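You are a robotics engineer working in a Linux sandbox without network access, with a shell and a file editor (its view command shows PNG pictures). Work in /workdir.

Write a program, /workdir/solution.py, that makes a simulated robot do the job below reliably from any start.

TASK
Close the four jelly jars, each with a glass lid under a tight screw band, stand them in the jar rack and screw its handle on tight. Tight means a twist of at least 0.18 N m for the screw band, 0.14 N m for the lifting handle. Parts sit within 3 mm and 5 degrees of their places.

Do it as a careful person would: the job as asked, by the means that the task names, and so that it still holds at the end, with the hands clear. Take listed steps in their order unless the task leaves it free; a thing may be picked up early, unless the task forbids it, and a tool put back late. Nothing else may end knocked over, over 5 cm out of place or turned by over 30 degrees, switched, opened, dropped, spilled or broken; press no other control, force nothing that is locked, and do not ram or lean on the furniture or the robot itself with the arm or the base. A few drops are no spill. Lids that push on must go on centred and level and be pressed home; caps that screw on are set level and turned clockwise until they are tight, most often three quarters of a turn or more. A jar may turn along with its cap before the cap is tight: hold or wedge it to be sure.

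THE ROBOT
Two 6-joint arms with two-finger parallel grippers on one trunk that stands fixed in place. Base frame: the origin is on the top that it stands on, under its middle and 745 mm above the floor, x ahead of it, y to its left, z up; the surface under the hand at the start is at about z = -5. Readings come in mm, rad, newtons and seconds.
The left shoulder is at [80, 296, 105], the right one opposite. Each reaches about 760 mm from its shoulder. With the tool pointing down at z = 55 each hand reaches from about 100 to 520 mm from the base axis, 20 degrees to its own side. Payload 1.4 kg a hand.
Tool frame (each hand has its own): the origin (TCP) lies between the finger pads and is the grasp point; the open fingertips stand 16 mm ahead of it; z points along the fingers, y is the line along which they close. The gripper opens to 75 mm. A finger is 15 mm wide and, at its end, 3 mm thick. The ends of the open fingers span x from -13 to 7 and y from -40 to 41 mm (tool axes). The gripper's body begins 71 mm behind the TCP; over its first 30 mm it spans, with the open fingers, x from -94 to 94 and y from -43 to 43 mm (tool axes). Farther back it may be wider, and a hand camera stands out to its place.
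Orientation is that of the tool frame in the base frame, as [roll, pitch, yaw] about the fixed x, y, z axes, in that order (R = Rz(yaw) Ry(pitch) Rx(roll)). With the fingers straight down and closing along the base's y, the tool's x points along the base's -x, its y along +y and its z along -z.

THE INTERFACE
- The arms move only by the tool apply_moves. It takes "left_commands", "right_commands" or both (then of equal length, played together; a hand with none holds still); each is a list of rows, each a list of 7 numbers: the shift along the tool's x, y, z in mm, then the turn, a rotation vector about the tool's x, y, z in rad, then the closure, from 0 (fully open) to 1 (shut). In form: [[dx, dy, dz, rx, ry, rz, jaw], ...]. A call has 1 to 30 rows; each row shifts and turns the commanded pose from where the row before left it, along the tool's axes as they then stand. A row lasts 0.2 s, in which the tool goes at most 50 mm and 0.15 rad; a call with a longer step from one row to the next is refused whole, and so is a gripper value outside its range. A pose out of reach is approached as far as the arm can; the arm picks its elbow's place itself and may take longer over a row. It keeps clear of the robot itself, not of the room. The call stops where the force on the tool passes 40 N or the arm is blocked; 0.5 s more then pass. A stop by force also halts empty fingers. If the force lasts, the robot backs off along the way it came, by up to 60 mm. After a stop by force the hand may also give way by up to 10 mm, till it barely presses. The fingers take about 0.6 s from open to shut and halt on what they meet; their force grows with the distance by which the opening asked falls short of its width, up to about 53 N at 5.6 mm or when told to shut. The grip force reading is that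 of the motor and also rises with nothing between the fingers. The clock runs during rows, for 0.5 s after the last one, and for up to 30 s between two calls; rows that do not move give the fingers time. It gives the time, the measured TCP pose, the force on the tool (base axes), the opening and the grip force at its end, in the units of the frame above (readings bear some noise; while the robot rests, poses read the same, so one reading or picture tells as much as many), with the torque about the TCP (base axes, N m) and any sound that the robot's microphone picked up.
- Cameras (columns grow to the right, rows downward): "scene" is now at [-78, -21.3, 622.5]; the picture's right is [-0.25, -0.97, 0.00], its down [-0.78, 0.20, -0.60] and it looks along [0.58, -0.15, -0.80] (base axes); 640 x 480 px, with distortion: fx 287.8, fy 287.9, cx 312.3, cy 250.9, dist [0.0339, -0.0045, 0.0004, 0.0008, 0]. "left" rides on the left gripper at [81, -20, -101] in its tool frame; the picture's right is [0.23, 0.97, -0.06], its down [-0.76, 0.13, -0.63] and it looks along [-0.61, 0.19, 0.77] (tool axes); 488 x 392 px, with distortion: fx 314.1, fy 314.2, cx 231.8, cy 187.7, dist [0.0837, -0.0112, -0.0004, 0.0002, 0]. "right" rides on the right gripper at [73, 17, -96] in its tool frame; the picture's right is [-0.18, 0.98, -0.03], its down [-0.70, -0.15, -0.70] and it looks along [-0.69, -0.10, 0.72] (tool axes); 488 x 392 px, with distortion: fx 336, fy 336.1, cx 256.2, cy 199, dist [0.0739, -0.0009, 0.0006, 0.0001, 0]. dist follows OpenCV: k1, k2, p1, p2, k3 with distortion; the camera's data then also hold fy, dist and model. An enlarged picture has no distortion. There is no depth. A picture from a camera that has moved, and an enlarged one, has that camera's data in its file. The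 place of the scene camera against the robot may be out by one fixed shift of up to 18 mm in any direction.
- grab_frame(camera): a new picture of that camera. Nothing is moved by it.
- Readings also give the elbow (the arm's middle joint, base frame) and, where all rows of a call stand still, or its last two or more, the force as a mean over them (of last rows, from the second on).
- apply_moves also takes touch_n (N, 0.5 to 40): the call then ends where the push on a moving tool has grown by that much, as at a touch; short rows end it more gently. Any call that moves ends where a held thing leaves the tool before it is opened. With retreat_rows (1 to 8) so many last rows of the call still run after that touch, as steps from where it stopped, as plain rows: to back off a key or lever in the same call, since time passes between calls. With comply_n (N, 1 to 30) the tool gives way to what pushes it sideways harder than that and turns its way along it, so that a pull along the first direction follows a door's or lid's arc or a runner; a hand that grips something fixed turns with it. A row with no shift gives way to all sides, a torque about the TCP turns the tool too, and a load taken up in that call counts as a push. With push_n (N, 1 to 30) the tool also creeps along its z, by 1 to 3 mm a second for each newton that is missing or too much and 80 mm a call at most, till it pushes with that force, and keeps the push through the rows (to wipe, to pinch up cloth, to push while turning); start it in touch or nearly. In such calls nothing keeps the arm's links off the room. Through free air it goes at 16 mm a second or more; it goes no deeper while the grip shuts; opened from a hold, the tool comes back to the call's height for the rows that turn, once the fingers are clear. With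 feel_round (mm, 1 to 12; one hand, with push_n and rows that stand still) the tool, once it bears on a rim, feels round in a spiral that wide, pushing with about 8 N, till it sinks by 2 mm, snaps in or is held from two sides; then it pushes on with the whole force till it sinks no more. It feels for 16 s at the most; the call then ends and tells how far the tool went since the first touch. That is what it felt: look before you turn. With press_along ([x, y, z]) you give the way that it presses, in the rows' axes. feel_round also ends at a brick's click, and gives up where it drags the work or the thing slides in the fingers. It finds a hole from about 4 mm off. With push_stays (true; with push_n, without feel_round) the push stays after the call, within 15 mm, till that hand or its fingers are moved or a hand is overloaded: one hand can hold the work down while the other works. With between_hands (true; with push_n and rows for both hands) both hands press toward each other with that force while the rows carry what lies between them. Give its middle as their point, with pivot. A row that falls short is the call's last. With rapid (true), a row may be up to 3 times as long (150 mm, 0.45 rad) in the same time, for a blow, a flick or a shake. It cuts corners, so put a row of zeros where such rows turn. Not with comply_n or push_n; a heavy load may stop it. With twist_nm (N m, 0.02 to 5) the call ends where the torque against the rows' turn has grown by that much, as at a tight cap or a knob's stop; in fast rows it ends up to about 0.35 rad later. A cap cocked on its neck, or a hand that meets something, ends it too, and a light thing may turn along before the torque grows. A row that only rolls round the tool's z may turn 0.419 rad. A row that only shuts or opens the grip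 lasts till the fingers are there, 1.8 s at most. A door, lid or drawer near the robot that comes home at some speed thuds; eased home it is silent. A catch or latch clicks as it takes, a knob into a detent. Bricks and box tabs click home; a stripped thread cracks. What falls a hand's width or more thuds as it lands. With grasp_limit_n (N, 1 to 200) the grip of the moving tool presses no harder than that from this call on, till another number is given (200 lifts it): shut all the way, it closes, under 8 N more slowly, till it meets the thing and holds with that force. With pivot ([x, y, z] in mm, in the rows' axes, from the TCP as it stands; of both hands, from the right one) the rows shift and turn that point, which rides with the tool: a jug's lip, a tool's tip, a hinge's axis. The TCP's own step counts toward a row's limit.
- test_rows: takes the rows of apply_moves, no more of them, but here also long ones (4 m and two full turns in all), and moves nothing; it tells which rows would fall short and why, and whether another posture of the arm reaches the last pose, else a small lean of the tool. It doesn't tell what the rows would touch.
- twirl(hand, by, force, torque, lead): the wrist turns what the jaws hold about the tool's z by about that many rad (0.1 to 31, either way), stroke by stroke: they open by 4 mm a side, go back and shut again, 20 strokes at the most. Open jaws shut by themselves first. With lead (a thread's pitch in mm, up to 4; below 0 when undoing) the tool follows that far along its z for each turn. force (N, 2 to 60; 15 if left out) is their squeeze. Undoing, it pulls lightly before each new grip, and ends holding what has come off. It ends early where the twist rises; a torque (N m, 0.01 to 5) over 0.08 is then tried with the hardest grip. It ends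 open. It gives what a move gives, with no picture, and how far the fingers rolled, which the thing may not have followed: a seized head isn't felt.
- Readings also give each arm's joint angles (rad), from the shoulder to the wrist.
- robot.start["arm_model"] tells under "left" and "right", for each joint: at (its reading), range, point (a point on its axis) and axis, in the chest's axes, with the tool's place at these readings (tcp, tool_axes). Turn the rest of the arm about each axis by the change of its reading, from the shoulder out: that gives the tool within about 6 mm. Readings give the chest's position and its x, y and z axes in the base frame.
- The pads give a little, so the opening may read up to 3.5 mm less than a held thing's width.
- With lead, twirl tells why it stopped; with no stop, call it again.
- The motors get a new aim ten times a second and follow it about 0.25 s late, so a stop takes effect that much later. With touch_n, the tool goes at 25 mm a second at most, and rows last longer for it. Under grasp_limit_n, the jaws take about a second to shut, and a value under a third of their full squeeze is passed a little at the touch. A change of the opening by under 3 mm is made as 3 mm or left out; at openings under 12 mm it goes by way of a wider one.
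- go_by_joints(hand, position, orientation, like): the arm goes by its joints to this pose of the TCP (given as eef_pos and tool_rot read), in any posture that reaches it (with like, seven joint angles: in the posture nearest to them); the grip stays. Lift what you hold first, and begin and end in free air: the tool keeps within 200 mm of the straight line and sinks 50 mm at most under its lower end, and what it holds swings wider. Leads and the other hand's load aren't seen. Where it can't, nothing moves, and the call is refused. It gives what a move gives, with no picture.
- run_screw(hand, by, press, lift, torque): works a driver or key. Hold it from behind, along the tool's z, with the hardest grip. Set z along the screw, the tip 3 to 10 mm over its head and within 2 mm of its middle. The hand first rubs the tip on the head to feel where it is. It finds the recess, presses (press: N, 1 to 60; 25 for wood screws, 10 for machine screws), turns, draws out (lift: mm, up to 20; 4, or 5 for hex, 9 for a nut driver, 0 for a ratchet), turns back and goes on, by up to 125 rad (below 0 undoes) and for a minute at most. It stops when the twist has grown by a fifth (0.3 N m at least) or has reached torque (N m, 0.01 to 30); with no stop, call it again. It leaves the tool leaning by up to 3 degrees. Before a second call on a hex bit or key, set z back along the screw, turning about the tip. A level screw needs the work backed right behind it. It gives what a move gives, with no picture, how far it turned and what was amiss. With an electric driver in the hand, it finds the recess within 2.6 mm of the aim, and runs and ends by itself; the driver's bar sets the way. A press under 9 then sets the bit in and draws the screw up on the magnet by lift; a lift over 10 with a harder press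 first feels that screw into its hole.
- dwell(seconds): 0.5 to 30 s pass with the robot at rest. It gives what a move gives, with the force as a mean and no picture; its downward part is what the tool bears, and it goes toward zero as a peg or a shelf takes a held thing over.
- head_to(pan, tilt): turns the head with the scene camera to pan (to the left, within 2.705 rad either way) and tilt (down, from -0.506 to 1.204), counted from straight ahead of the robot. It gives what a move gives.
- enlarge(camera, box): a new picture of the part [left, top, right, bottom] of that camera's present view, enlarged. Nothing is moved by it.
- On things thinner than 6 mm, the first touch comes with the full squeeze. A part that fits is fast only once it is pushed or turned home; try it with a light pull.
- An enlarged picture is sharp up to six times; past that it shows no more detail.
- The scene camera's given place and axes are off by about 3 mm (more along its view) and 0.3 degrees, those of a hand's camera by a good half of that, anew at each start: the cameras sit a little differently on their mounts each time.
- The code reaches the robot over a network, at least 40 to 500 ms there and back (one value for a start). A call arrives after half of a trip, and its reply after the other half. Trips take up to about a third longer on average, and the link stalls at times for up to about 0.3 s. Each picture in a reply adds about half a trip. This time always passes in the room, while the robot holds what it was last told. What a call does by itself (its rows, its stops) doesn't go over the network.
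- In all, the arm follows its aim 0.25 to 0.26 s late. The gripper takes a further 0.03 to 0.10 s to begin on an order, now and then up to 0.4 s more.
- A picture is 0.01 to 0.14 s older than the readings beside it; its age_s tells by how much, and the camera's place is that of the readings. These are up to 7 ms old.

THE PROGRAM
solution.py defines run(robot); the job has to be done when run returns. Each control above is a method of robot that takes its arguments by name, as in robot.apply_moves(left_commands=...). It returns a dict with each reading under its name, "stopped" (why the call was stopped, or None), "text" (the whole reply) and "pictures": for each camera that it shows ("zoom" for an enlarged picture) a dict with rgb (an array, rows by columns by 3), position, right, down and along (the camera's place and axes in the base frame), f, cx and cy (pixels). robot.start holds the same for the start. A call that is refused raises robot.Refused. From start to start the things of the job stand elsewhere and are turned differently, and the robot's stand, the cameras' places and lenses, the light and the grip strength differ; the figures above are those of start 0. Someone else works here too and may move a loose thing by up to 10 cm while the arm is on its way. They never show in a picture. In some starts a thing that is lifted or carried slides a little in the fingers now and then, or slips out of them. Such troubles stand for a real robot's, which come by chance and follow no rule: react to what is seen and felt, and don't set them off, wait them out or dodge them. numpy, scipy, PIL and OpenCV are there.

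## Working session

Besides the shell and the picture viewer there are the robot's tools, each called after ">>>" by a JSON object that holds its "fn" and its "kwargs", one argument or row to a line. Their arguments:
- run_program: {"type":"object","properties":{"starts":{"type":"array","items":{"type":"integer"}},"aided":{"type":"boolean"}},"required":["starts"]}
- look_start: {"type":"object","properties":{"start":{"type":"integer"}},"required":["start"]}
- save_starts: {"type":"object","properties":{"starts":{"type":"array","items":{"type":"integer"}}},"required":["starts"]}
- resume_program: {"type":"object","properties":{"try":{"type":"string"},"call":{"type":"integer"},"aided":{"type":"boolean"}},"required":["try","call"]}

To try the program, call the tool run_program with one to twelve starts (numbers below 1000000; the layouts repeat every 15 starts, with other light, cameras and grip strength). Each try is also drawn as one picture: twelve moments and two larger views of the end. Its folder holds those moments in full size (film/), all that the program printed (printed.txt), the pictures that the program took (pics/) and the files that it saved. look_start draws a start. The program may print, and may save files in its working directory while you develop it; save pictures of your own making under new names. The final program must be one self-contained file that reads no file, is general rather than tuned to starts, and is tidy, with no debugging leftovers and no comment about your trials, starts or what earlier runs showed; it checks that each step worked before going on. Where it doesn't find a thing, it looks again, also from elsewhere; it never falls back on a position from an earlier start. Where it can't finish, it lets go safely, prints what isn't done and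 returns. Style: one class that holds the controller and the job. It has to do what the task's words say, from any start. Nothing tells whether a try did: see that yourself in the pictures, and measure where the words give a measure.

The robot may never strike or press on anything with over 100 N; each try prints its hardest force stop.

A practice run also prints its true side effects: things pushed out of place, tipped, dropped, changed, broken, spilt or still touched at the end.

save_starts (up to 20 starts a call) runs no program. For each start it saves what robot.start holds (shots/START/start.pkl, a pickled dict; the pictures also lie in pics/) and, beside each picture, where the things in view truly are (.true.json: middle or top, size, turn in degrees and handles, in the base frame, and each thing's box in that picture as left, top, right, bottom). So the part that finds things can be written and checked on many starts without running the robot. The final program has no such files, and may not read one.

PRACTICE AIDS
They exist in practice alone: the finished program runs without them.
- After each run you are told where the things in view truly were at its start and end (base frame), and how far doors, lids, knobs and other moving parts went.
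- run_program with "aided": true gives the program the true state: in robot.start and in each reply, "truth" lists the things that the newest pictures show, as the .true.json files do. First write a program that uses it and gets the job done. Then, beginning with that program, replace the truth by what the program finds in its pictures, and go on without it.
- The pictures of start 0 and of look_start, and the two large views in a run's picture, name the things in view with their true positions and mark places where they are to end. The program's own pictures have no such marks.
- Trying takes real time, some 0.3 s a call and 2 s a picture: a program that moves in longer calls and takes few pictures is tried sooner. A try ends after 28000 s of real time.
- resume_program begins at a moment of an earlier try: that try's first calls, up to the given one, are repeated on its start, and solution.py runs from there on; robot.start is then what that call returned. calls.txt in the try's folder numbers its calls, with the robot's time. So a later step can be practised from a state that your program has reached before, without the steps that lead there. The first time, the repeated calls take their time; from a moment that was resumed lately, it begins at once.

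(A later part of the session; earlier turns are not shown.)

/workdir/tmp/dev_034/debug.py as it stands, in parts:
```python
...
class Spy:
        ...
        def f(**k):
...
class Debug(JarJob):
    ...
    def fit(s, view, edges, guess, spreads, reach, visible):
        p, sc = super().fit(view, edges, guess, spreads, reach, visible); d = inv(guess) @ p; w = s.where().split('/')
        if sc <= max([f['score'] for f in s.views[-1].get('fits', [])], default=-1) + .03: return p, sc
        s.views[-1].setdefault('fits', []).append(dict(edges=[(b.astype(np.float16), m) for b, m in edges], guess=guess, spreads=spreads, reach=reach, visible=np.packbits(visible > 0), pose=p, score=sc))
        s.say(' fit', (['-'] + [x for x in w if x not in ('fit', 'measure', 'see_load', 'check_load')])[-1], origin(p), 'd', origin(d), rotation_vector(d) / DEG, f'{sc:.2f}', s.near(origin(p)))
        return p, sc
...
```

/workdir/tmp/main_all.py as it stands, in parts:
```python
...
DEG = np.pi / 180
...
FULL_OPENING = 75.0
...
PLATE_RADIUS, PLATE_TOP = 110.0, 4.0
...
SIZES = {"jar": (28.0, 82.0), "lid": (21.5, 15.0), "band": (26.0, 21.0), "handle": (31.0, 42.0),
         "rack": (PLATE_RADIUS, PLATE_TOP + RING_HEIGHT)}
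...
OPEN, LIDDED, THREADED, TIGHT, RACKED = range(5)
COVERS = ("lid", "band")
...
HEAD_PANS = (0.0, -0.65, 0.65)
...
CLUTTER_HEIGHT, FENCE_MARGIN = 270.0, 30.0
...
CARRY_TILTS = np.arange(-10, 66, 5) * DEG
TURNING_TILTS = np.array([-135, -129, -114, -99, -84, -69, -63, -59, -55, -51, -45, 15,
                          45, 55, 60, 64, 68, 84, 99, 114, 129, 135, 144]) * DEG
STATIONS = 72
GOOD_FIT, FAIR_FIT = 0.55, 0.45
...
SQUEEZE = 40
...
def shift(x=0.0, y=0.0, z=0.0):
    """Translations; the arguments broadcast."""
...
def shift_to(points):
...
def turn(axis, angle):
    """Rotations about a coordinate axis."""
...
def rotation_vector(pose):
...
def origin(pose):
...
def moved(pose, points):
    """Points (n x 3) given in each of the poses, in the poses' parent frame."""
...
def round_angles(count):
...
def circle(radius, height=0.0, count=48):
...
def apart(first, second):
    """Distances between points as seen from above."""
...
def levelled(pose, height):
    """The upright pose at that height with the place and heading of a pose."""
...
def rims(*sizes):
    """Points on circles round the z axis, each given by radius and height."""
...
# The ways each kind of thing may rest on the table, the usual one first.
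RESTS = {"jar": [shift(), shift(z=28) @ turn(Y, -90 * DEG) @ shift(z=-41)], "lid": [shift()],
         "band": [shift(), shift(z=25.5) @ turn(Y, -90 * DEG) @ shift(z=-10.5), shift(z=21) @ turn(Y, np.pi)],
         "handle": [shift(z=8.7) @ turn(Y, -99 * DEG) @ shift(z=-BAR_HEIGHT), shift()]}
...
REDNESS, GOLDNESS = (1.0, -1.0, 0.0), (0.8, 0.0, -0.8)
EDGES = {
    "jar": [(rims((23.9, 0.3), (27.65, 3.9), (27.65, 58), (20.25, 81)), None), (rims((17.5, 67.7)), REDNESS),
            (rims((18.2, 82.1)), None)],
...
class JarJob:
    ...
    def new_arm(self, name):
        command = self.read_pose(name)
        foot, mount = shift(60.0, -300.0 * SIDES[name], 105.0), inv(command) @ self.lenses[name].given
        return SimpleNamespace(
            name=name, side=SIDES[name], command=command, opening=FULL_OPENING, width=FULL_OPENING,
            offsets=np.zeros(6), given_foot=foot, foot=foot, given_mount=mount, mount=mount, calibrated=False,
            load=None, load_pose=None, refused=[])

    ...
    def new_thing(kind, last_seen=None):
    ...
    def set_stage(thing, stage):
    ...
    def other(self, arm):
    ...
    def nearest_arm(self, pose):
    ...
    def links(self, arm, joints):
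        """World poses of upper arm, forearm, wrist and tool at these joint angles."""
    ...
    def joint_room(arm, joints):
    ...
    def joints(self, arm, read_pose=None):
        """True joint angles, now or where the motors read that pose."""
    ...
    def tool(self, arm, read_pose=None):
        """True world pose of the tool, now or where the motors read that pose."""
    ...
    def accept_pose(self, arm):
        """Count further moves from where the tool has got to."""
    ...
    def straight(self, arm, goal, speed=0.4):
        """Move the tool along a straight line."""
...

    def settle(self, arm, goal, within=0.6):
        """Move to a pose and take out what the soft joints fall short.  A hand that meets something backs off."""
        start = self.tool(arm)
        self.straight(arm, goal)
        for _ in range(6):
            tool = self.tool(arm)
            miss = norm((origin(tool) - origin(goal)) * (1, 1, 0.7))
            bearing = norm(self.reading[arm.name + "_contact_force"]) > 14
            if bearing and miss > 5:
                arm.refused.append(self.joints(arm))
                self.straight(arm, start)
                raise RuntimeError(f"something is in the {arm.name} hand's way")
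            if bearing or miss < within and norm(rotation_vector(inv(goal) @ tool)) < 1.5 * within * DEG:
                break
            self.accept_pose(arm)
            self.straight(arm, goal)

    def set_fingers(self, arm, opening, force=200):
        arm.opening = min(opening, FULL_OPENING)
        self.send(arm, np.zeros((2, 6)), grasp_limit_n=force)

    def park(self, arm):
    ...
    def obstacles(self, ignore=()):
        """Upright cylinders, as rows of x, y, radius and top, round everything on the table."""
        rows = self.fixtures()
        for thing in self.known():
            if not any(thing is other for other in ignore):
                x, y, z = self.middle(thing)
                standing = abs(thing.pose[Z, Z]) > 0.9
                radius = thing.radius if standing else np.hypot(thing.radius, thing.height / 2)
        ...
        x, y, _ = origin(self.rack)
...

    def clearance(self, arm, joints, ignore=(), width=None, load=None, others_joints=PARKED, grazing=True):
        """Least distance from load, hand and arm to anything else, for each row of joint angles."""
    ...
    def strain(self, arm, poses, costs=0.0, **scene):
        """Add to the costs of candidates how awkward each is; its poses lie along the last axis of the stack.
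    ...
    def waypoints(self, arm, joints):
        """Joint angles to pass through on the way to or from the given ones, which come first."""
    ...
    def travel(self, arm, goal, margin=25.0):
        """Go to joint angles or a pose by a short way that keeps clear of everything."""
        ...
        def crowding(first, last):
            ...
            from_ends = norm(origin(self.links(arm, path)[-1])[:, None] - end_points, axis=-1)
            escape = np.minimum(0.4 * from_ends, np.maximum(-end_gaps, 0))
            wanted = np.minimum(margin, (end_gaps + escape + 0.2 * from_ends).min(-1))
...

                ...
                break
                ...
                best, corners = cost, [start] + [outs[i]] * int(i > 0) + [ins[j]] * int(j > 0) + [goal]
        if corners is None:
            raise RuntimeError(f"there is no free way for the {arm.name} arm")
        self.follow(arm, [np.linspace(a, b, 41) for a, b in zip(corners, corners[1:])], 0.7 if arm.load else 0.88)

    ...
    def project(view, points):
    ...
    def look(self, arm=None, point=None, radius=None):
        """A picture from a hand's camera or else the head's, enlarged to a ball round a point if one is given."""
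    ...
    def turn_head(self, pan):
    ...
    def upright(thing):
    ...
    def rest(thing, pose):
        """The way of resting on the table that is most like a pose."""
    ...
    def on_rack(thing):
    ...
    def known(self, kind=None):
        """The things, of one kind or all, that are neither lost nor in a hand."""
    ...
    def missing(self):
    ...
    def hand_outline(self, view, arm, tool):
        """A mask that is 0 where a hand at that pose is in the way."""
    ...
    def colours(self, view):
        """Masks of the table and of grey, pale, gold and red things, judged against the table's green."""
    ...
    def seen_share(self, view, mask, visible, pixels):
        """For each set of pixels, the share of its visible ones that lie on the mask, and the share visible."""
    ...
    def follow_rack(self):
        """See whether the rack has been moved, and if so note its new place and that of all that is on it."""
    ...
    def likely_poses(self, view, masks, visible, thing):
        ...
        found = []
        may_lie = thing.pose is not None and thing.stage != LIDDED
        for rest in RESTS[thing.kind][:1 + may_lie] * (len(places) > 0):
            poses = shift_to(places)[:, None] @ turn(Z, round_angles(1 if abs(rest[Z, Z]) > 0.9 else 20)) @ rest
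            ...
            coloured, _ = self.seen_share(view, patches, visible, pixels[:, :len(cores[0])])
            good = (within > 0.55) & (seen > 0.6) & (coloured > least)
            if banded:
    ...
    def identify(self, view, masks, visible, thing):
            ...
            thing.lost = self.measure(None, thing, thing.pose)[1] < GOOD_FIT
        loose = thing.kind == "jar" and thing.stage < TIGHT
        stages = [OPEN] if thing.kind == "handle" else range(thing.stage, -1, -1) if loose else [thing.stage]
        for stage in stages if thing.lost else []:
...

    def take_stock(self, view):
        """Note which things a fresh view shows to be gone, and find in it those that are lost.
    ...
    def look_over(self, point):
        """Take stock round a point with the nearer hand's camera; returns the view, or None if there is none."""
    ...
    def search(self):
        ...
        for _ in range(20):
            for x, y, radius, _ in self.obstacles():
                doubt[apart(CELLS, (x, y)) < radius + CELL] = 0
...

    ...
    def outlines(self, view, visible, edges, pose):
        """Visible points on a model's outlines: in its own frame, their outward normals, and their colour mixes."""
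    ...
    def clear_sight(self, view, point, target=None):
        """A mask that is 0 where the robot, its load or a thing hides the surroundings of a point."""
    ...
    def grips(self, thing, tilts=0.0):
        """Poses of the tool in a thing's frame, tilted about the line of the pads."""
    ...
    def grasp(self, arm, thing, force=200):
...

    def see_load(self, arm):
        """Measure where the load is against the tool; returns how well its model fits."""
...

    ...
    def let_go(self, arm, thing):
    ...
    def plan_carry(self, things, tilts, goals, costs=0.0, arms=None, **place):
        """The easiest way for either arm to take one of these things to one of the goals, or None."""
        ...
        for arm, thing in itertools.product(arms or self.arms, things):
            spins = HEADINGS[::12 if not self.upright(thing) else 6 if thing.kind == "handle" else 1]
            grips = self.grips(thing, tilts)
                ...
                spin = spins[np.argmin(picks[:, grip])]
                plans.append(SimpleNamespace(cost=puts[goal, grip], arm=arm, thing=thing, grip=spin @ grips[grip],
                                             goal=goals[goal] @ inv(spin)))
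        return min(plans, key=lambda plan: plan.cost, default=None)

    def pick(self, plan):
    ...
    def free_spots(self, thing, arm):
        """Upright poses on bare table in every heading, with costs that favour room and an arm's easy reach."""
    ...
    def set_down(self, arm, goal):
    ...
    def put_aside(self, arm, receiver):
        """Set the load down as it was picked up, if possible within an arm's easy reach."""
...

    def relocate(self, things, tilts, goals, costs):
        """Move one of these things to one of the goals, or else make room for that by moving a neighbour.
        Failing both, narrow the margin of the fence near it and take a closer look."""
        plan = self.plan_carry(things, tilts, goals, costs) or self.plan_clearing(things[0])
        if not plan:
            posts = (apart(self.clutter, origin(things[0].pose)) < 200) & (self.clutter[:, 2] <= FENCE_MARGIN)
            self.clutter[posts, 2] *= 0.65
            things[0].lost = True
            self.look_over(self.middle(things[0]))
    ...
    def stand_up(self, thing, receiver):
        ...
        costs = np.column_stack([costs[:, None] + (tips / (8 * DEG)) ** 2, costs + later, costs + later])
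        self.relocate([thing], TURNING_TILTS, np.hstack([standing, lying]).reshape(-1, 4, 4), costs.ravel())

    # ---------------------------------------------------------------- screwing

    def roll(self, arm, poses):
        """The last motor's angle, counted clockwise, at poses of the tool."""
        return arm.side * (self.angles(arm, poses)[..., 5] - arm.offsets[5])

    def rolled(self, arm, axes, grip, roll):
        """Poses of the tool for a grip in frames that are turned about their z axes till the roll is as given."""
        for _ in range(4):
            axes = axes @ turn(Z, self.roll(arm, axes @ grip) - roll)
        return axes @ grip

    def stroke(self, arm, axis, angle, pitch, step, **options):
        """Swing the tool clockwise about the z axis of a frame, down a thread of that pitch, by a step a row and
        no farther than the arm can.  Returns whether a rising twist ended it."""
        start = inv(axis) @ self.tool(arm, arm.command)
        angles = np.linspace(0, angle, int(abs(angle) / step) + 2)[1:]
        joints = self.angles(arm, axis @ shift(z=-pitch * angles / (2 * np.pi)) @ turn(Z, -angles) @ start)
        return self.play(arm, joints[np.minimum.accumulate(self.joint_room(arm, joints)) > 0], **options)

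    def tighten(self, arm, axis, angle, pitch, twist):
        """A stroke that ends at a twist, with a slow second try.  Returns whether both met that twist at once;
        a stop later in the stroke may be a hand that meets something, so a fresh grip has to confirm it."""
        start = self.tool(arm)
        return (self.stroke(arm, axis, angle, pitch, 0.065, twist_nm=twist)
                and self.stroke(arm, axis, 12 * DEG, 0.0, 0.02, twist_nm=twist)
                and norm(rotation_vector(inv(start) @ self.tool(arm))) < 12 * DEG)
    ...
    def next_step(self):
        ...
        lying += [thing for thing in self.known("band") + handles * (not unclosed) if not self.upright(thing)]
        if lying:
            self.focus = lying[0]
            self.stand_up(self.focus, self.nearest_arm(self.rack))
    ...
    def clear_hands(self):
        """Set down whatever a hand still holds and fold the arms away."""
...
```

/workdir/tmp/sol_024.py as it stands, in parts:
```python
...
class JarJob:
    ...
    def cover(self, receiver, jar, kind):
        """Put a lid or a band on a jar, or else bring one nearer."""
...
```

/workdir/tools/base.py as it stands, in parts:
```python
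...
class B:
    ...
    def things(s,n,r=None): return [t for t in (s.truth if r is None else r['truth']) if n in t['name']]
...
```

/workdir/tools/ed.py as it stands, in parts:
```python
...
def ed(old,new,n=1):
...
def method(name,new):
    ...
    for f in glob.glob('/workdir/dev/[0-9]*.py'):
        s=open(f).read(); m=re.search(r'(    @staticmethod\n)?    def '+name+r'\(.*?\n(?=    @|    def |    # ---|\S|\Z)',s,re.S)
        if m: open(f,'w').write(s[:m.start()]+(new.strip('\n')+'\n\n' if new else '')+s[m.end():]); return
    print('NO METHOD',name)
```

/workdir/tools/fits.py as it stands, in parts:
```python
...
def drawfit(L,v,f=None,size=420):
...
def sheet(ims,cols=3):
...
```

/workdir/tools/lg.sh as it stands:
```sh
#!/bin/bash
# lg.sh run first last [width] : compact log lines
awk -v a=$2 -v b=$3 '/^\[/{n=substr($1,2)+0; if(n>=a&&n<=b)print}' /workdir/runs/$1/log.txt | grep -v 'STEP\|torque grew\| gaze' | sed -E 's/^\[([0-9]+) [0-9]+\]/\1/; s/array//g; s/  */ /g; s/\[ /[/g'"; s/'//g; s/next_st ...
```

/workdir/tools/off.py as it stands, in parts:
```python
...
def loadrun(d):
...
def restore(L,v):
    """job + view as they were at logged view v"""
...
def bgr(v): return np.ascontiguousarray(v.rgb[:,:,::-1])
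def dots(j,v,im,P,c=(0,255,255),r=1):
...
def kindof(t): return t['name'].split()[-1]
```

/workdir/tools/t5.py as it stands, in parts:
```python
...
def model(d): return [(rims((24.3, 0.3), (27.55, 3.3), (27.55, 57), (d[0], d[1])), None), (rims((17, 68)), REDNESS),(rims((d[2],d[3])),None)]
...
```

View /workdir/runs/035_start94/film.png

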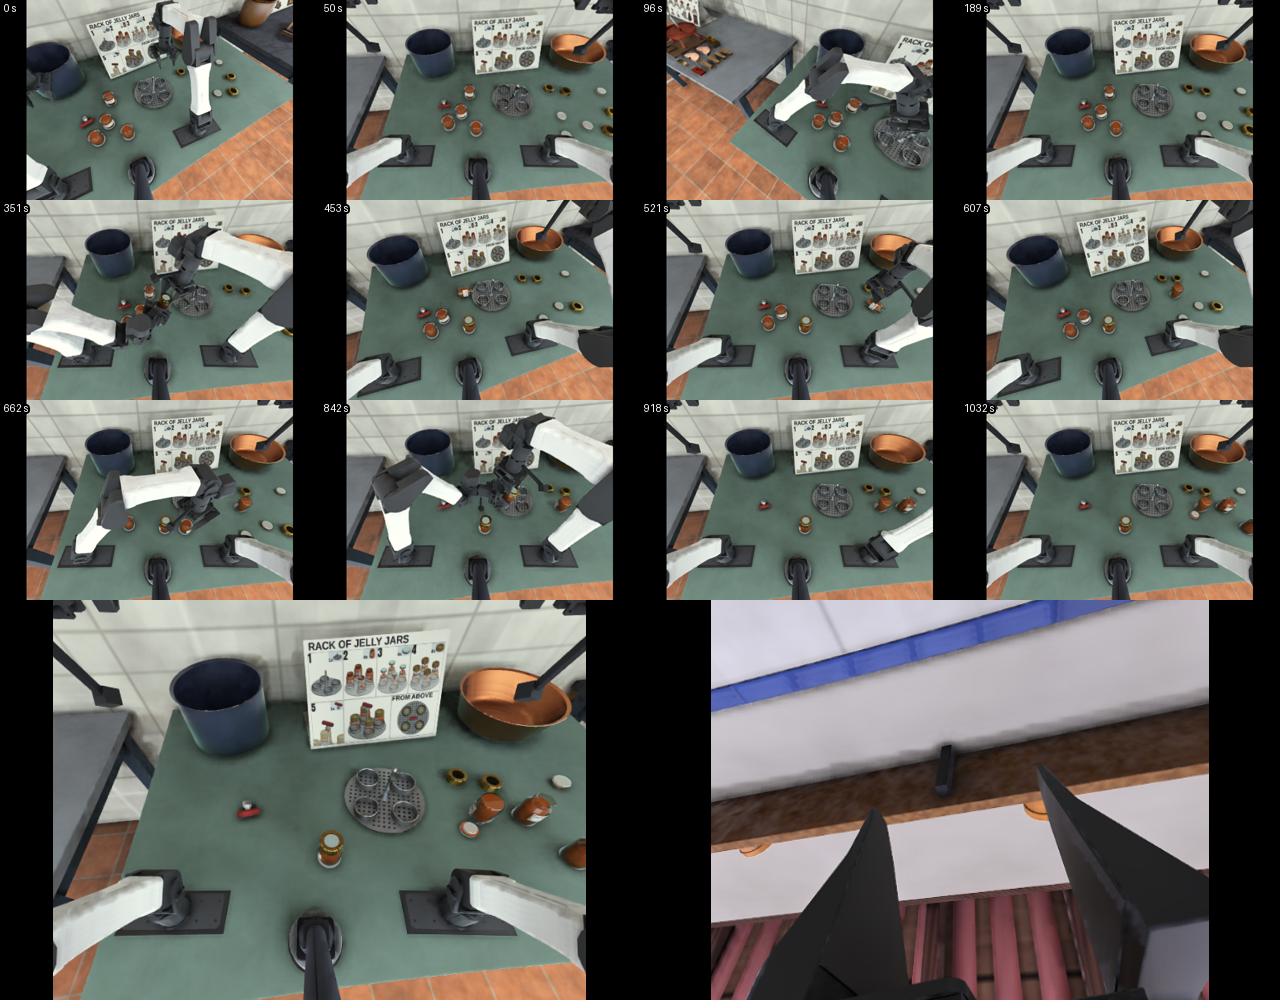

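```bash
cd /workdir/tools; ./lg.sh 035_start86 348 356 210; ./lg.sh 035_start86 402 410 210;  cat > ../tmp/dl.py <<'E'
exec(open('off.py').read())
L=loadrun(sys.argv[1])
v=L['views'][-1]; print(v['n'],v['where'])
j,w=restore(L,v); vars(j).update(copy.deepcopy(L['state']))
for a in j.arms: print(a.name,j.joints(a),origin(j.tool(a)),j.tool(a)[:3,2],j.joint_room(a,j.joints(a)),j.clearance(a,j.joints(a)[None],others_joints=j.joints(j.other(a)),grazing=False), a.load)
a=j.arms[1]
W=j.waypoints(a,j.joints(a))
for q in W[-6:]: print(origin(j.links(a,q)[-1]),j.clearance(a,np.linspace(W[0],q,8),grazing=False))
E
python ../tmp/dl.py 035_start86; grep -h "would meet" ../runs/03[35]*/log.txt | cut -c1-260;  ./lg.sh 035_start93 205 295 200 | grep -v "fit ident"
```

```text
350 plan close_jar/relocate (right, jar, ([58., -114., 1.]), ([140., -110., 0.]), tilt, 5, cost, 10.2) 1.0s
352 fit locate [56. -112.1 39.9] d [-1.9 1.5 -2.5] [0.3 0.1 -0. ] 0.82 jar[71, -105, 38]y-102t0
355 !! ["right hand out of reach, approached as far as the arm can: row 4 (row 4: the arm would meet the robots body; short by 13.0 mm and 0.0 rad)"]
355 SETBACK the right arm came too near the robot [close_jar, relocate, pick, take_hold, settle, straight, follow, play, play, send, send]
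403 plan stand_up/relocate (right, jar, ([97., -129., 27.]), ([290., -530., 3.]), tilt, 55, cost, 20.5) 1.0s
405 fit locate [116.6 -161.7 26.5] d [-2.2 3.4 -0.6] [0. -1. 0.4] 0.81 jar[134, -158, 25]y-144t90
408 !! ["right hand out of reach, approached as far as the arm can: row 5 (row 5: the arm would meet the robots body; short by 7.0 mm and 0.0 rad)"]
408 SETBACK the right arm came too near the robot [stand_up, relocate, pick, take_hold, settle, straight, follow, play, play, send, send]
410 SETBACK there is no free way for the right arm [recover, clear_hands, park, travel]
406 next_step/next_step/stand_up/relocate/pick/take_hold/locate
left [-0.   -0.56  1.53  0.55  1.56 -0.  ] [314.35 286.28 489.97] [ 1.   -0.    0.06] 0.9124198092753277 [83.51] None
right [ 0.56 -0.47  2.53  1.16  0.94 -1.65] [ 130.63 -179.09   38.35] [-0.35  0.46 -0.82] 0.35879261374918414 [-13.97] None
[ 130.63 -179.09  138.35] [-13.97 -20.07 -10.48   0.66  11.99   9.36   6.39   2.01]
[ 130.63 -179.09  188.35] [-13.97 -12.82   6.59  26.42  26.47  27.45  34.41  38.92]
[ 130.63 -179.09  188.35] [-13.97 -15.13   2.51  21.01  24.21  19.69  20.06  26.39]
[ 130.63 -179.09  258.35] [-13.97  -5.64  22.31  39.13  45.56  58.92  69.19  69.27]
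[ 144.61 -197.54   70.97] [-13.97 -13.41 -12.43 -11.09  -9.44  -7.53  -3.72   1.17]
[ 292.61 -143.88  482.77] [-13.97  -1.22  43.23  65.84  77.69  77.12  76.56  76.02]
[355 770] !! ["right hand out of reach, approached as far as the arm can: row 4 (row 4: the arm would meet the robot's body; short by 13.0 mm and 0.0 rad)"]
[408 871] !! ["right hand out of reach, approached as far as the arm can: row 5 (row 5: the arm would meet the robot's body; short by 7.0 mm and 0.0 rad)"]
[217 368] !! ["left hand out of reach, approached as far as the arm can: row 3 (row 3: the arm would meet the robot's body; short by 17.0 mm and 0.0 rad)"]
[236 397] !! ["right hand out of reach, approached as far as the arm can: row 3 (row 3: the arm would meet the robot's body; short by 16.0 mm and 0.0 rad)"]
[292 485] !! ["right hand out of reach, approached as far as the arm can: row 3 (row 3: the arm would meet the robot's body; short by 8.0 mm and 0.0 rad)"]
212 plan stand_up/relocate (left, jar, ([121., 196., 26.]), ([170., 81., 28.]), tilt, 99, cost, 28.3) 1.1s
214 fit locate [101.1 170. 22.1] d [3.1 0.1 -3.9] [0. 0.2 0.6] 0.78 jar[96, 160, 22]y-36t90
217 !! ["left hand out of reach, approached as far as the arm can: row 3 (row 3: the arm would meet the robots body; short by 17.0 mm and 0.0 rad)"]
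217 SETBACK the left arm came too near the robot [stand_up, relocate, pick, take_hold, settle, straight, follow, play, play, send, send]
231 plan stand_up/relocate (right, jar, ([123., 201., 26.]), ([190., 76., 28.]), tilt, 84, cost, 36.1) 0.7s
233 fit locate [101.7 172.2 27.5] d [-0.1 0.4 1.3] [0. -0.7 0.5] 0.65 jar[96, 160, 22]y-36t90
236 !! ["right hand out of reach, approached as far as the arm can: row 3 (row 3: the arm would meet the robots body; short by 16.0 mm and 0.0 rad)"]
236 SETBACK the right arm came too near the robot [stand_up, relocate, pick, take_hold, settle, straight, follow, play, play, send, send]
250 plan stand_up/relocate (right, jar, ([123., 201., 28.]), ([190., 76., 28.]), tilt, 84, cost, 57.7) 1.1s
252 fit locate [102.9 172.8 27.1] d [1.4 -0.6 -0.7] [0. 0.1 0.6] 0.58 jar[96, 160, 22]y-36t90
253 SETBACK a pose is out of the right arms reach [stand_up, relocate, pick, take_hold, travel]
267 plan stand_up/relocate None 0.4s
273 stock True jar[101.1 167.3 27.1]
273 SETBACK no hand gets at a jar [stand_up, relocate]
287 plan stand_up/relocate (right, jar, ([125., 200., 26.]), ([320., -380., 3.]), tilt, 69, cost, 43.9) 0.8s
289 fit locate [101.3 171.7 29.6] d [-1.6 2.4 2.5] [0. 0.6 0.3] 0.69 jar[96, 160, 22]y-36t90
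292 !! ["right hand out of reach, approached as far as the arm can: row 3 (row 3: the arm would meet the robots body; short by 8.0 mm and 0.0 rad)"]
292 SETBACK the right arm came too near the robot [stand_up, relocate, pick, take_hold, settle, straight, follow, play, play, send, send]
```

```bash
cd /workdir/tools; ./lg.sh 035_start85 271 480 200 | grep -v "fit ident.* 0\.[0-4][0-9] " | grep -v "fit ident.*[0-9] $" | head -50
```

```text
271 DROP jar2 [240.9 419.4 174. ] [(lid, [241.0, 548.0, 22.0], 89), (jar, [248.0, 503.0, 22.0], 89), (band, [241.0, 548.0, 24.0], 89), (handle, [186.0, 632.0, 6.0], 99)]
271 SETBACK drop jar2 [close_jar, put_band, tighten_band, travel, follow, play]
284 fit identify [223.3 474.3 41.4] d [1.3 5.4 -4.3] [2.6 0.7 -0. ] 0.55 jar[248, 503, 22]y8t89
285 fit identify [250.1 486.4 29.2] d [-11.7 4.2 1.2] [-0.5 -5.4 0.7] 0.67 jar[248, 503, 22]y8t89
286 fit identify [252.5 489.7 25.3] d [-4. -4.7 -2.7] [0.3 -2.3 3.6] 0.54 jar[248, 503, 22]y8t89
286 fit identify [254. 486.4 24.6] d [-1.5 -2.5 -3.4] [-0.4 -0.9 -0.1] 0.83 jar[248, 503, 22]y8t89
288 stock True jar[252.1 489.6 26.9]
352 fit identify [243.9 543. 30.7] d [-3.6 -2.7 5.2] [-0. 0.6 8.8] 0.85 lid[241, 548, 22]y7t89 jar[248, 503, 22]y8t89 band[241, 548, 24]y-160t89
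353 fit identify [244.7 537.2 31.5] d [-4.5 -2.5 6. ] [-0. -0.8 -9.1] 0.85 lid[241, 548, 22]y7t89 jar[248, 503, 22]y8t89 band[241, 548, 24]y-160t89
354 stock True band[245. 540. 27.]
393 SETBACK a lid is nowhere to be seen [search]
415 plan stand_up/relocate None 0.4s
415 plan stand_up/relocate/plan_clearing (left, jar, ([173., 490., -0.]), ([200., 100., 0.]), tilt, 0, cost, 2.7) 0.5s
417 fit locate [172.7 490.1 47.2] d [0.3 -0.3 0.3] [-0.5 -0.6 0. ] 0.77 jar[170, 501, 36]y-109t0 lid[169, 501, 78]y160t0 band[170, 501, 78]y14t0
422 grasp left F[1.2 0.2 1.9] T[-0.04, 0.01, -0.01] w50.8
425 fit set_down [200. 95.4 102.2] d [-0.9 -0.5 0.9] [-0.2 -0.2 0. ] 0.85 jar[197, 107, 55]y161t0 lid[197, 108, 98]y71t0 band[197, 107, 98]y-76t0
427 press {} [199. 96.3 9.4] -> [199.3 96.7 -1.4] F[1.8 -0.8 4.3] T[-0.1, 0.02, 0.0] w50.8 None
434 plan stand_up/relocate (left, jar, ([257., 449., 28.]), ([160., 454., 28.]), tilt, 114, cost, 16.2) 0.7s
436 fit locate [253.8 480.8 30. ] d [3.7 0.6 3.1] [0. -0. 0.8] 0.57 jar[248, 503, 22]y8t89
436 fit locate [251.5 494.4 18.8] d [9.9 -1.2 -8.1] [-0. -0.1 -3.5] 0.64 jar[248, 503, 22]y8t89
439 !! [stopped in row 6 (left hand): the force on the tool passed its limit at 57 N (the readings are from after the stop); the commanded pose is now the measured one]
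439 SETBACK the left arm was held up: stopped in row 6 (left hand): the force on the tool passed its limit at 57 N (the readings are from after the stop); the commanded pose is now the measured one [s
463 plan stand_up/relocate (left, jar, ([244., 530., 26.]), ([350., 130., 3.]), tilt, 68, cost, 11.3) 0.7s
465 fit locate [253.2 494.3 22.4] d [-0.7 -2.3 -2.8] [-0. -0.3 -1.7] 0.67 jar[248, 503, 22]y8t89
470 grasp left F[1.1 -0.2 0.4] T[-0.01, -0.07, 0.0] w55.6
471 SETBACK there is no free way for the left arm [stand_up, relocate, set_down, travel]
474 !! [stopped in row 5 (left hand): the held thing left the tool; the commanded pose is now the measured one]
474 SETBACK the left arm was held up: stopped in row 5 (left hand): the held thing left the tool; the commanded pose is now the measured one [recover, clear_hands, put_aside, set_down, travel, follow,
```

```bash
cd /workdir/tools; cat > ../tmp/fl.py <<'E'
import sys; sys.path.insert(0,'/workdir/tools')
from fits import *
L=loadrun('035_start86'); ims=[]; c=[]
for v in L['views']:
    if v['n'] in (129,139,115): ims.append(drawfit(L,v) if 'fits' in v else cv2.resize(cv2.imread(v['file']),(420,336)))
    elif v['n']>129 and v['name']!='scene' and any(t['tilt']==180 for t in v['truth']):
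        j,w=restore(L,v); p=np.array([339,-421,8.]); c.append((norm(origin(w.pose)-p),v['n'],j.project(w,p),w))
for d,n,u,w in sorted(c,key=lambda x:x[0])[:3]:
    ims.append(cv2.resize(cv2.getRectSubPix(bgr(w),(125,100),tuple(map(float,u))),(420,336),interpolation=cv2.INTER_CUBIC))
L=loadrun('035_start94')
for v in L['views']:
    if 208<v['n']<260 and 'locate' in v['where'] and 'fits' in v: ims.append(drawfit(L,v))
sheet(ims)
E
python ../tmp/fl.py
```

```text
(no output)
```

View /workdir/tmp/m.png

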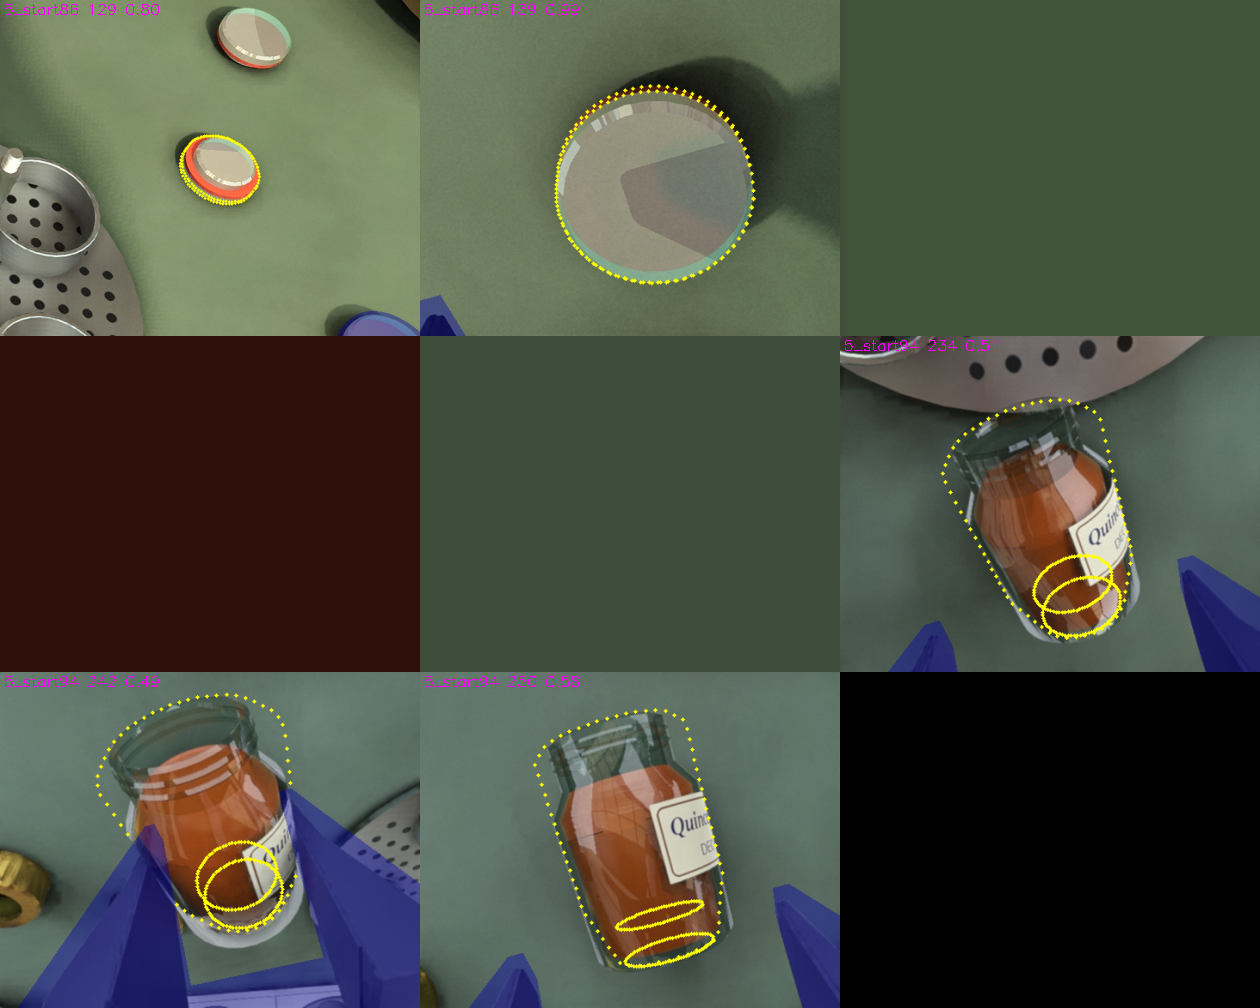

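```bash
cd /workdir; cp -r dev tmp/dev_035; cd tools; python - <<'E'
from ed import *
method('edges','''
    @staticmethod
    def edges(thing, pose=None):
        """A thing's model.  That of a jar includes what is on it, and at a lying pose the side of its jelly."""
        edges = EDGES[thing.kind]
        if thing.kind == "jar" and thing.stage > OPEN:
            top = "lid" if thing.stage == LIDDED else "band"
            parts = [(body + (0, 0, thing.height - SIZES[top][1]), mix) for body, mix in EDGES[top][:2]]
            edges = [(np.vstack([edges[0][0], parts[0][0]]), None), *parts]
        if thing.kind == "jar" and pose is not None and pose[Z, Z] < 0.9:
            edges = [(body, mix) for body, mix in edges if len(body) > STATIONS] + [(JELLY, REDNESS)]
        return edges
''')
ed('''EDGES = {
''','''JELLY = rims((22, 3.5), (24.6, 6), (24.6, 57), (17.5, 67.7))
EDGES = {
''')
method('measure','''
    def looks_right(self, view, red, visible, thing, pose):
        """Whether red shows where it should: not on top of a closed jar, and on a lid's rim only if it is upturned."""
        if thing.kind == "lid":
            upturned = pose[Z, Z] < 0
            rim = self.project(view, moved(pose, circle(18.5, 6 if upturned else thing.height)))
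            return (self.seen_share(view, red, visible, rim)[0] > 0.4) == upturned
        mouth = self.project(view, moved(pose, rims((4, 78), (9, 78))))
        jelly, seen = self.seen_share(view, red, visible, mouth)
        return not (thing.kind == "jar" and thing.stage > OPEN and pose[Z, Z] > 0.9 and seen > 0.5 and jelly > 0.7)

    def measure(self, arm, thing, guess, reach=12):
        """Pose of a thing that rests near the guess, from an enlarged picture, and how well its model fits."""
        middle = origin(guess @ shift(z=thing.height / 2))
        view = self.look(arm, middle, np.hypot(thing.radius, thing.height / 2) + reach)
        stand = levelled(guess @ shift_to(self.edges(thing)[0][0].mean(0)), middle[Z])
        on_stand = inv(stand) @ guess
        edges = [(moved(on_stand, body), mix) for body, mix in self.edges(thing, guess)]
        visible, red = self.clear_sight(view, middle, thing), self.colours(view)["red"]
        has_heading = thing.kind == "handle" or abs(guess[Z, Z]) < 0.9
        if has_heading:
            turns = turn(Z, np.array([0, -14, 14, 173, 187][:3 if guess[Z, Z] > 0.9 else 5]) * DEG)
        else:
            turns = turn(X, round_angles(2 if thing.kind in COVERS else 1))
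        lean = 3 if thing.kind == "jar" and thing.lost and thing.pose is not None and not has_heading else 0.4
        fits = [self.fit(view, edges, trial, (8, 8, 3, lean, lean, 10 * has_heading), reach, visible)
                for trial in stand @ turns]
        scores = [score * self.looks_right(view, red, visible, thing, pose @ on_stand) for pose, score in fits]
        pose = fits[np.argmax(scores)][0]
        if not (thing.kind == "handle" and self.on_rack(thing)):
            height = (self.rest(thing, guess) @ inv(on_stand))[Z, 3] + PLATE_TOP * self.on_rack(thing)
            ray = origin(pose) - origin(view.pose)
            pose = shift_to(0.7 * (height - pose[Z, 3]) * ray / ray[Z]) @ pose
        return pose @ on_stand, max(scores)
''')
ed('''"lid": [shift()],
''','''"lid": [shift(), shift(z=15) @ turn(Y, np.pi)],
''')
ed('''        may_lie = thing.pose is not None and thing.stage != LIDDED
''','''        may_lie = thing.pose is not None and thing.stage != LIDDED and thing.kind != "lid"
''')
ed('''(coloured > least)''','''(coloured > least * (1 if thing.pose is None else 0.7))''')
ed('''        loose = thing.kind == "jar" and thing.stage < TIGHT
''','''        loose = thing.kind == "jar" and thing.stage < (TIGHT if thing.searches else THREADED)
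''')
# lost things stay obstacles
ed('''        for thing in self.known():
            if not any(thing is other for other in ignore):
''','''        for thing in self.known() + self.missing():
            if thing.pose is not None and not any(thing is other for other in ignore):
''')
ed('''round everything on the table."""''','''round everything where it was last seen."""''')
ed('''for x, y, radius, _ in self.obstacles():''','''for x, y, radius, _ in self.obstacles(self.missing()):''')
method('recover','''
    def look_around(self):
        for pan in HEAD_PANS:
            self.take_stock(self.turn_head(pan))

    def recover(self):
        """Clear the hands and see anew where everything is."""
        if self.missing() and any(arm.load for arm in self.arms):
            self.look_around()
        self.clear_hands()
        self.follow_rack()
        self.look_around()
''')
method('settle','''
    def settle(self, arm, goal, within=0.6):
        """Move to a pose and take out what the soft joints fall short.  A hand that is held up backs off."""
        start = self.tool(arm)
        try:
            self.straight(arm, goal)
            for _ in range(6):
                tool = self.tool(arm)
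                miss = norm((origin(tool) - origin(goal)) * (1, 1, 0.7))
                bearing = norm(self.reading[arm.name + "_contact_force"]) > 14
                if bearing and miss > 5:
                    arm.refused.append(self.joints(arm))
                    raise RuntimeError(f"something is in the {arm.name} hand's way")
                if bearing or miss < within and norm(rotation_vector(inv(goal) @ tool)) < 1.5 * within * DEG:
                    break
                self.accept_pose(arm)
                self.straight(arm, goal)
        except RuntimeError:
            self.straight(arm, start)
            raise
''')
ed('''            escape = np.minimum(''','''            from_ends = np.maximum(from_ends - 40 * arm.hemmed_in, 0)
            escape = np.minimum(''')
ed('''        if corners is None:
''','''        arm.hemmed_in = 0 if corners else arm.hemmed_in + 1
        if not corners:
''')
ed('''refused=[])''','''refused=[], hemmed_in=0)''')
ed('''HEADINGS[::12 if not self.upright(thing) else 6 if thing.kind == "handle" else 1]''','''HEADINGS[::1 if thing.kind != "handle" else 6 if self.upright(thing) else 12]''')
ed('''grip=spin @ grips[grip],
                                             goal=goals[goal] @ inv(spin)))''','''spin=spin,
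                                             grip=spin @ grips[grip], goal=goals[goal] @ inv(spin)))''')
method('see_load','''
    def see_at_hand(self, arm, thing, guess):
        """Pose against the tool of a thing at its fingers, from a guess at that, and how well its model fits."""
        middle = origin(self.tool(arm) @ guess @ shift(z=thing.height / 2))
        view = self.look(arm, middle, np.hypot(thing.radius, thing.height / 2) + 8)
        tool = view.pose @ inv(arm.mount)
        edges = [(moved(guess, body), mix) for body, mix in self.edges(thing, thing.pose)]
        visible = self.hand_outline(view, arm, tool)
        found, score = self.fit(view, edges, tool, (3, 1, 0.5, 0.3, 0.2, 0.3), 3, visible)
        for reach in (3, 8):
            slid, slid_score = self.fit(view, edges, tool, (4, 1 if arm.load else 4, 4, 0.7, 5, 0.7), reach, visible)
            if slid_score > score + 0.04:
                found, score = slid, slid_score
        return inv(tool) @ found @ guess if score > FAIR_FIT else guess, score

    def see_load(self, arm):
        """Measure where the load is against the tool; returns how well its model fits."""
        arm.load_pose, score = self.see_at_hand(arm, arm.load, arm.load_pose)
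        return score
''')
method('plan_clearing','''
    def carry(self, plan):
        self.pick(plan)
        self.set_down(plan.arm, plan.goal)
        plan.thing.moves += 1

    def make_room(self, thing):
        """Move a neighbour away from a thing, or else narrow the fence's margin near it and take a closer look."""
        place = self.middle(thing)
        for other in sorted(self.known(), key=lambda other: apart(self.middle(other), place))[1:4]:
            if self.upright(other) and not self.on_rack(other) and apart(self.middle(other), place) < 170:
                spots, costs = self.free_spots(other, self.nearest_arm(other.pose))
                costs += np.maximum(220 - apart(origin(spots), place), 0) / 4
                if plan := self.plan_carry([other], CARRY_TILTS, spots, costs):
                    self.carry(plan)
                    return
        self.clutter[(apart(self.clutter, place) < 200) & (self.clutter[:, 2] <= FENCE_MARGIN), 2] *= 0.65
        thing.lost = True
        self.look_over(place)
        raise RuntimeError(f"no hand gets at a {thing.kind}")
''')
method('relocate','''
    def relocate(self, things, tilts, goals, costs):
        """Move one of these things to one of the goals, or else make room for that."""
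        if plan := self.plan_carry(things, tilts, goals, costs):
            self.carry(plan)
        else:
            self.make_room(things[0])
''')
ed('''        self.relocate([thing], TURNING_TILTS, np.hstack([standing, lying]).reshape(-1, 4, 4), costs.ravel())
''','''        self.relocate([thing], TURNING_TILTS, np.hstack([standing, lying]).reshape(-1, 4, 4), costs.ravel())

    def turn_over(self, cover):
        """Right an upturned lid or band: one hand holds it out on edge and the other takes it by its top."""
        arm = self.nearest_arm(cover.pose)
        taker = self.other(arm)
        x, y, z, heading, spin = self.random.uniform((180, -150, 60, 0, 0), (420, 150, 220, 6.3, 6.3), (20000, 5)).T
        poses = shift(x, y, z) @ turn(Z, heading) @ turn(Y, np.pi / 2) @ turn(Z, spin)
        reaches = turn(Z, np.pi / 2) @ self.grips(cover) @ shift(z=[-35, cover.kind == "lid"])
        costs = self.strain(taker, poses[:, None] @ reaches, z / 60, grazing=False, width=FULL_OPENING)
        easy = np.isfinite(costs)
        plan = easy.any() and self.plan_carry([cover], np.pi + CARRY_TILTS[:9], poses[easy], costs[easy], [arm])
        if not plan:
            self.make_room(cover)
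            return
        self.pick(plan)
        self.travel(arm, plan.goal @ inv(arm.load_pose))
        pose = self.tool(arm) @ arm.load_pose @ plan.spin
        self.travel(taker, pose @ reaches[0])
        seen, _ = self.see_at_hand(taker, cover, inv(self.tool(taker)) @ pose)
        self.settle(taker, self.tool(taker) @ seen @ reaches[1], 1.2)
        self.grasp(taker, cover, SQUEEZE)
        taker.load, taker.load_pose, arm.load = cover, inv(reaches[1]), None
        cover.pose = levelled(cover.pose, 0.0)
        self.let_go(arm, cover)
        self.park(arm)
        self.put_aside(taker, taker)
''')
ed('''[-135, -129, -114, -99, -84, -69, -63, -59, -55, -51, -45, 15,
                          45, 55, 60, 64, 68, 84, 99, 114, 129, 135, 144]''','''[-129, -114, -99, -84, -69, -63, -59, -55, -51, -45, 15,
                          45, 55, 60, 64, 68, 84, 99, 114, 129, 144]''')
ed('''        if lying:
''','''        upturned = [thing for thing in self.known() if thing.kind in COVERS and thing.pose[Z, Z] < -0.9]
        if upturned:
            self.focus = upturned[0]
            self.turn_over(self.focus)
        elif lying:
''')
ed("x not in ('fit', 'measure', 'see_load', 'check_load')","x not in ('fit', 'measure', 'see_load', 'see_at_hand', 'check_load')")
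E
sed -i "s/    for a in j.arms:/    for a in j.arms:\n        vars(a).setdefault('hemmed_in',0)/" off.py
cat > ../tmp/fb.py <<'E'
import sys; sys.path.insert(0,'/workdir/tools')
from fits import *
# lying jars: refit all enlarged views
for d in ('034_start81','034_start83','034_start87','035_start85','035_start86','035_start88','035_start92','035_start93','035_start94'):
    L=loadrun(d); out=[]; seen=set()
    for v in L['views']:
        if 'fits' not in v or v['point'] is None or 'see_load' in v['where'] or v['n']>470: continue
        T=[t for t in v['truth'] if kindof(t)=='jar' and 80<t['tilt']<100 and apart(t['centre'],v['point'])<30]
        key=(v['name'],tuple(np.round(v['pose'][:3,2],1)))
        if not T or key in seen or len(out)>4: continue
        seen.add(key); t=T[0]; j,w=restore(L,v); j.look=lambda *a:w
        th=j.new_thing('jar',shift()); j.set_stage(th,THREADED if d[-2:] in('81','83','85') else OPEN)
        j.things=[x for x in j.things if x.pose is None or apart(j.middle(x),t['centre'])>60]
        g=shift(*v['point'][:2])@turn(Z,(t['yaw']-90)*DEG)@RESTS['jar'][1]
        S=[]; f=j.fit
        def fit(*a): r=f(*a); S.append(r[1]); return r
        j.fit=fit; p,sc=j.measure(w.arm,th,g); out.append(f"{v['n']}{v['name'][0]} {max(S[:3]):.2f}/{max(S[3:]):.2f}")
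    print(d,out,flush=True)
E
python ../tmp/fb.py
```

```text
034_start81 ['429l 0.22/0.17', '444l 0.62/0.19', '469l 0.24/0.19']
034_start83 ['379s 0.24/0.32', '401s 0.25/0.36']
034_start87 ['102s 0.67/0.47', '114s 0.60/0.42']
035_start85 ['285s 0.52/0.50', '436l 0.56/0.41']
035_start86 ['397s 0.64/0.44', '405r 0.55/0.60']
035_start88 ['330s 0.44/0.60', '338r 0.35/0.54']
035_start92 ['122s 0.47/0.47', '162l 0.53/0.42', '204l 0.68/0.49', '225l 0.58/0.36', '246l 0.55/0.38']
035_start93 ['143s 0.50/0.67', '193l 0.40/0.63', '233r 0.44/0.69', '270l 0.42/0.59', '289r 0.39/0.66']
035_start94 ['217s 0.54/0.51', '225s 0.53/0.50', '234r 0.51/0.42', '250r 0.56/0.47']
```

```bash
cd /workdir/tools; cat > ../tmp/fb.py <<'E'
import sys; sys.path.insert(0,'/workdir/tools')
from fits import *
ims=[]
for d,ns in (('034_start83',(382,)),('035_start85',(285,436)),('035_start86',(405,)),('035_start92',(122,)),('035_start94',(217,225,234,250))):
    L=loadrun(d); out=[]
    for v in L['views']:
        if v['n'] not in ns: continue
        t=[t for t in v['truth'] if kindof(t)=='jar' and 80<t['tilt']<100][0]
        j,w=restore(L,v); j.look=lambda *a:w
        th=j.new_thing('jar',shift()); j.set_stage(th,THREADED if d[-2:] in('81','83','85') else OPEN)
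        j.things=[x for x in j.things if x.pose is None or apart(j.middle(x),t['centre'])>60]
        g=shift(*v['point'][:2])@turn(Z,(t['yaw']-90)*DEG)@RESTS['jar'][1]
        S=[]; f=j.fit
        def fit(*a): r=f(*a); S.append(r[1]); return r
        j.fit=fit; p,sc=j.measure(w.arm,th,g); out.append(f"{v['n']}{v['name'][0]} {np.round(S,2)} {sc:.2f}")
        im=bgr(w); dots(j,w,im,moved(p,j.outlines(w,w.visible*0+1,j.edges(th,p),p)[0]),(0,255,255),1); ims.append(cv2.resize(im,(420,336),interpolation=cv2.INTER_AREA))
    print(d,out,flush=True)
sheet(ims)
E
python ../tmp/fb.py
```

```text
034_start83 ['382s [0.25 0.19 0.2  0.32 0.29] 0.32']
035_start85 ['285s [0.52 0.25 0.36 0.5  0.39] 0.52', '436l [0.56 0.24 0.32 0.41 0.39] 0.56']
035_start86 ['405r [0.55 0.33 0.34 0.41 0.6 ] 0.60']
035_start92 ['122s [0.47 0.42 0.42 0.47 0.43] 0.47']
035_start94 ['217s [0.54 0.44 0.28 0.51 0.31] 0.54', '225s [0.51 0.53 0.28 0.47 0.5 ] 0.53', '234r [0.51 0.33 0.28 0.42 0.42] 0.51', '250r [0.56 0.3  0.24 0.47 0.26] 0.56']
```

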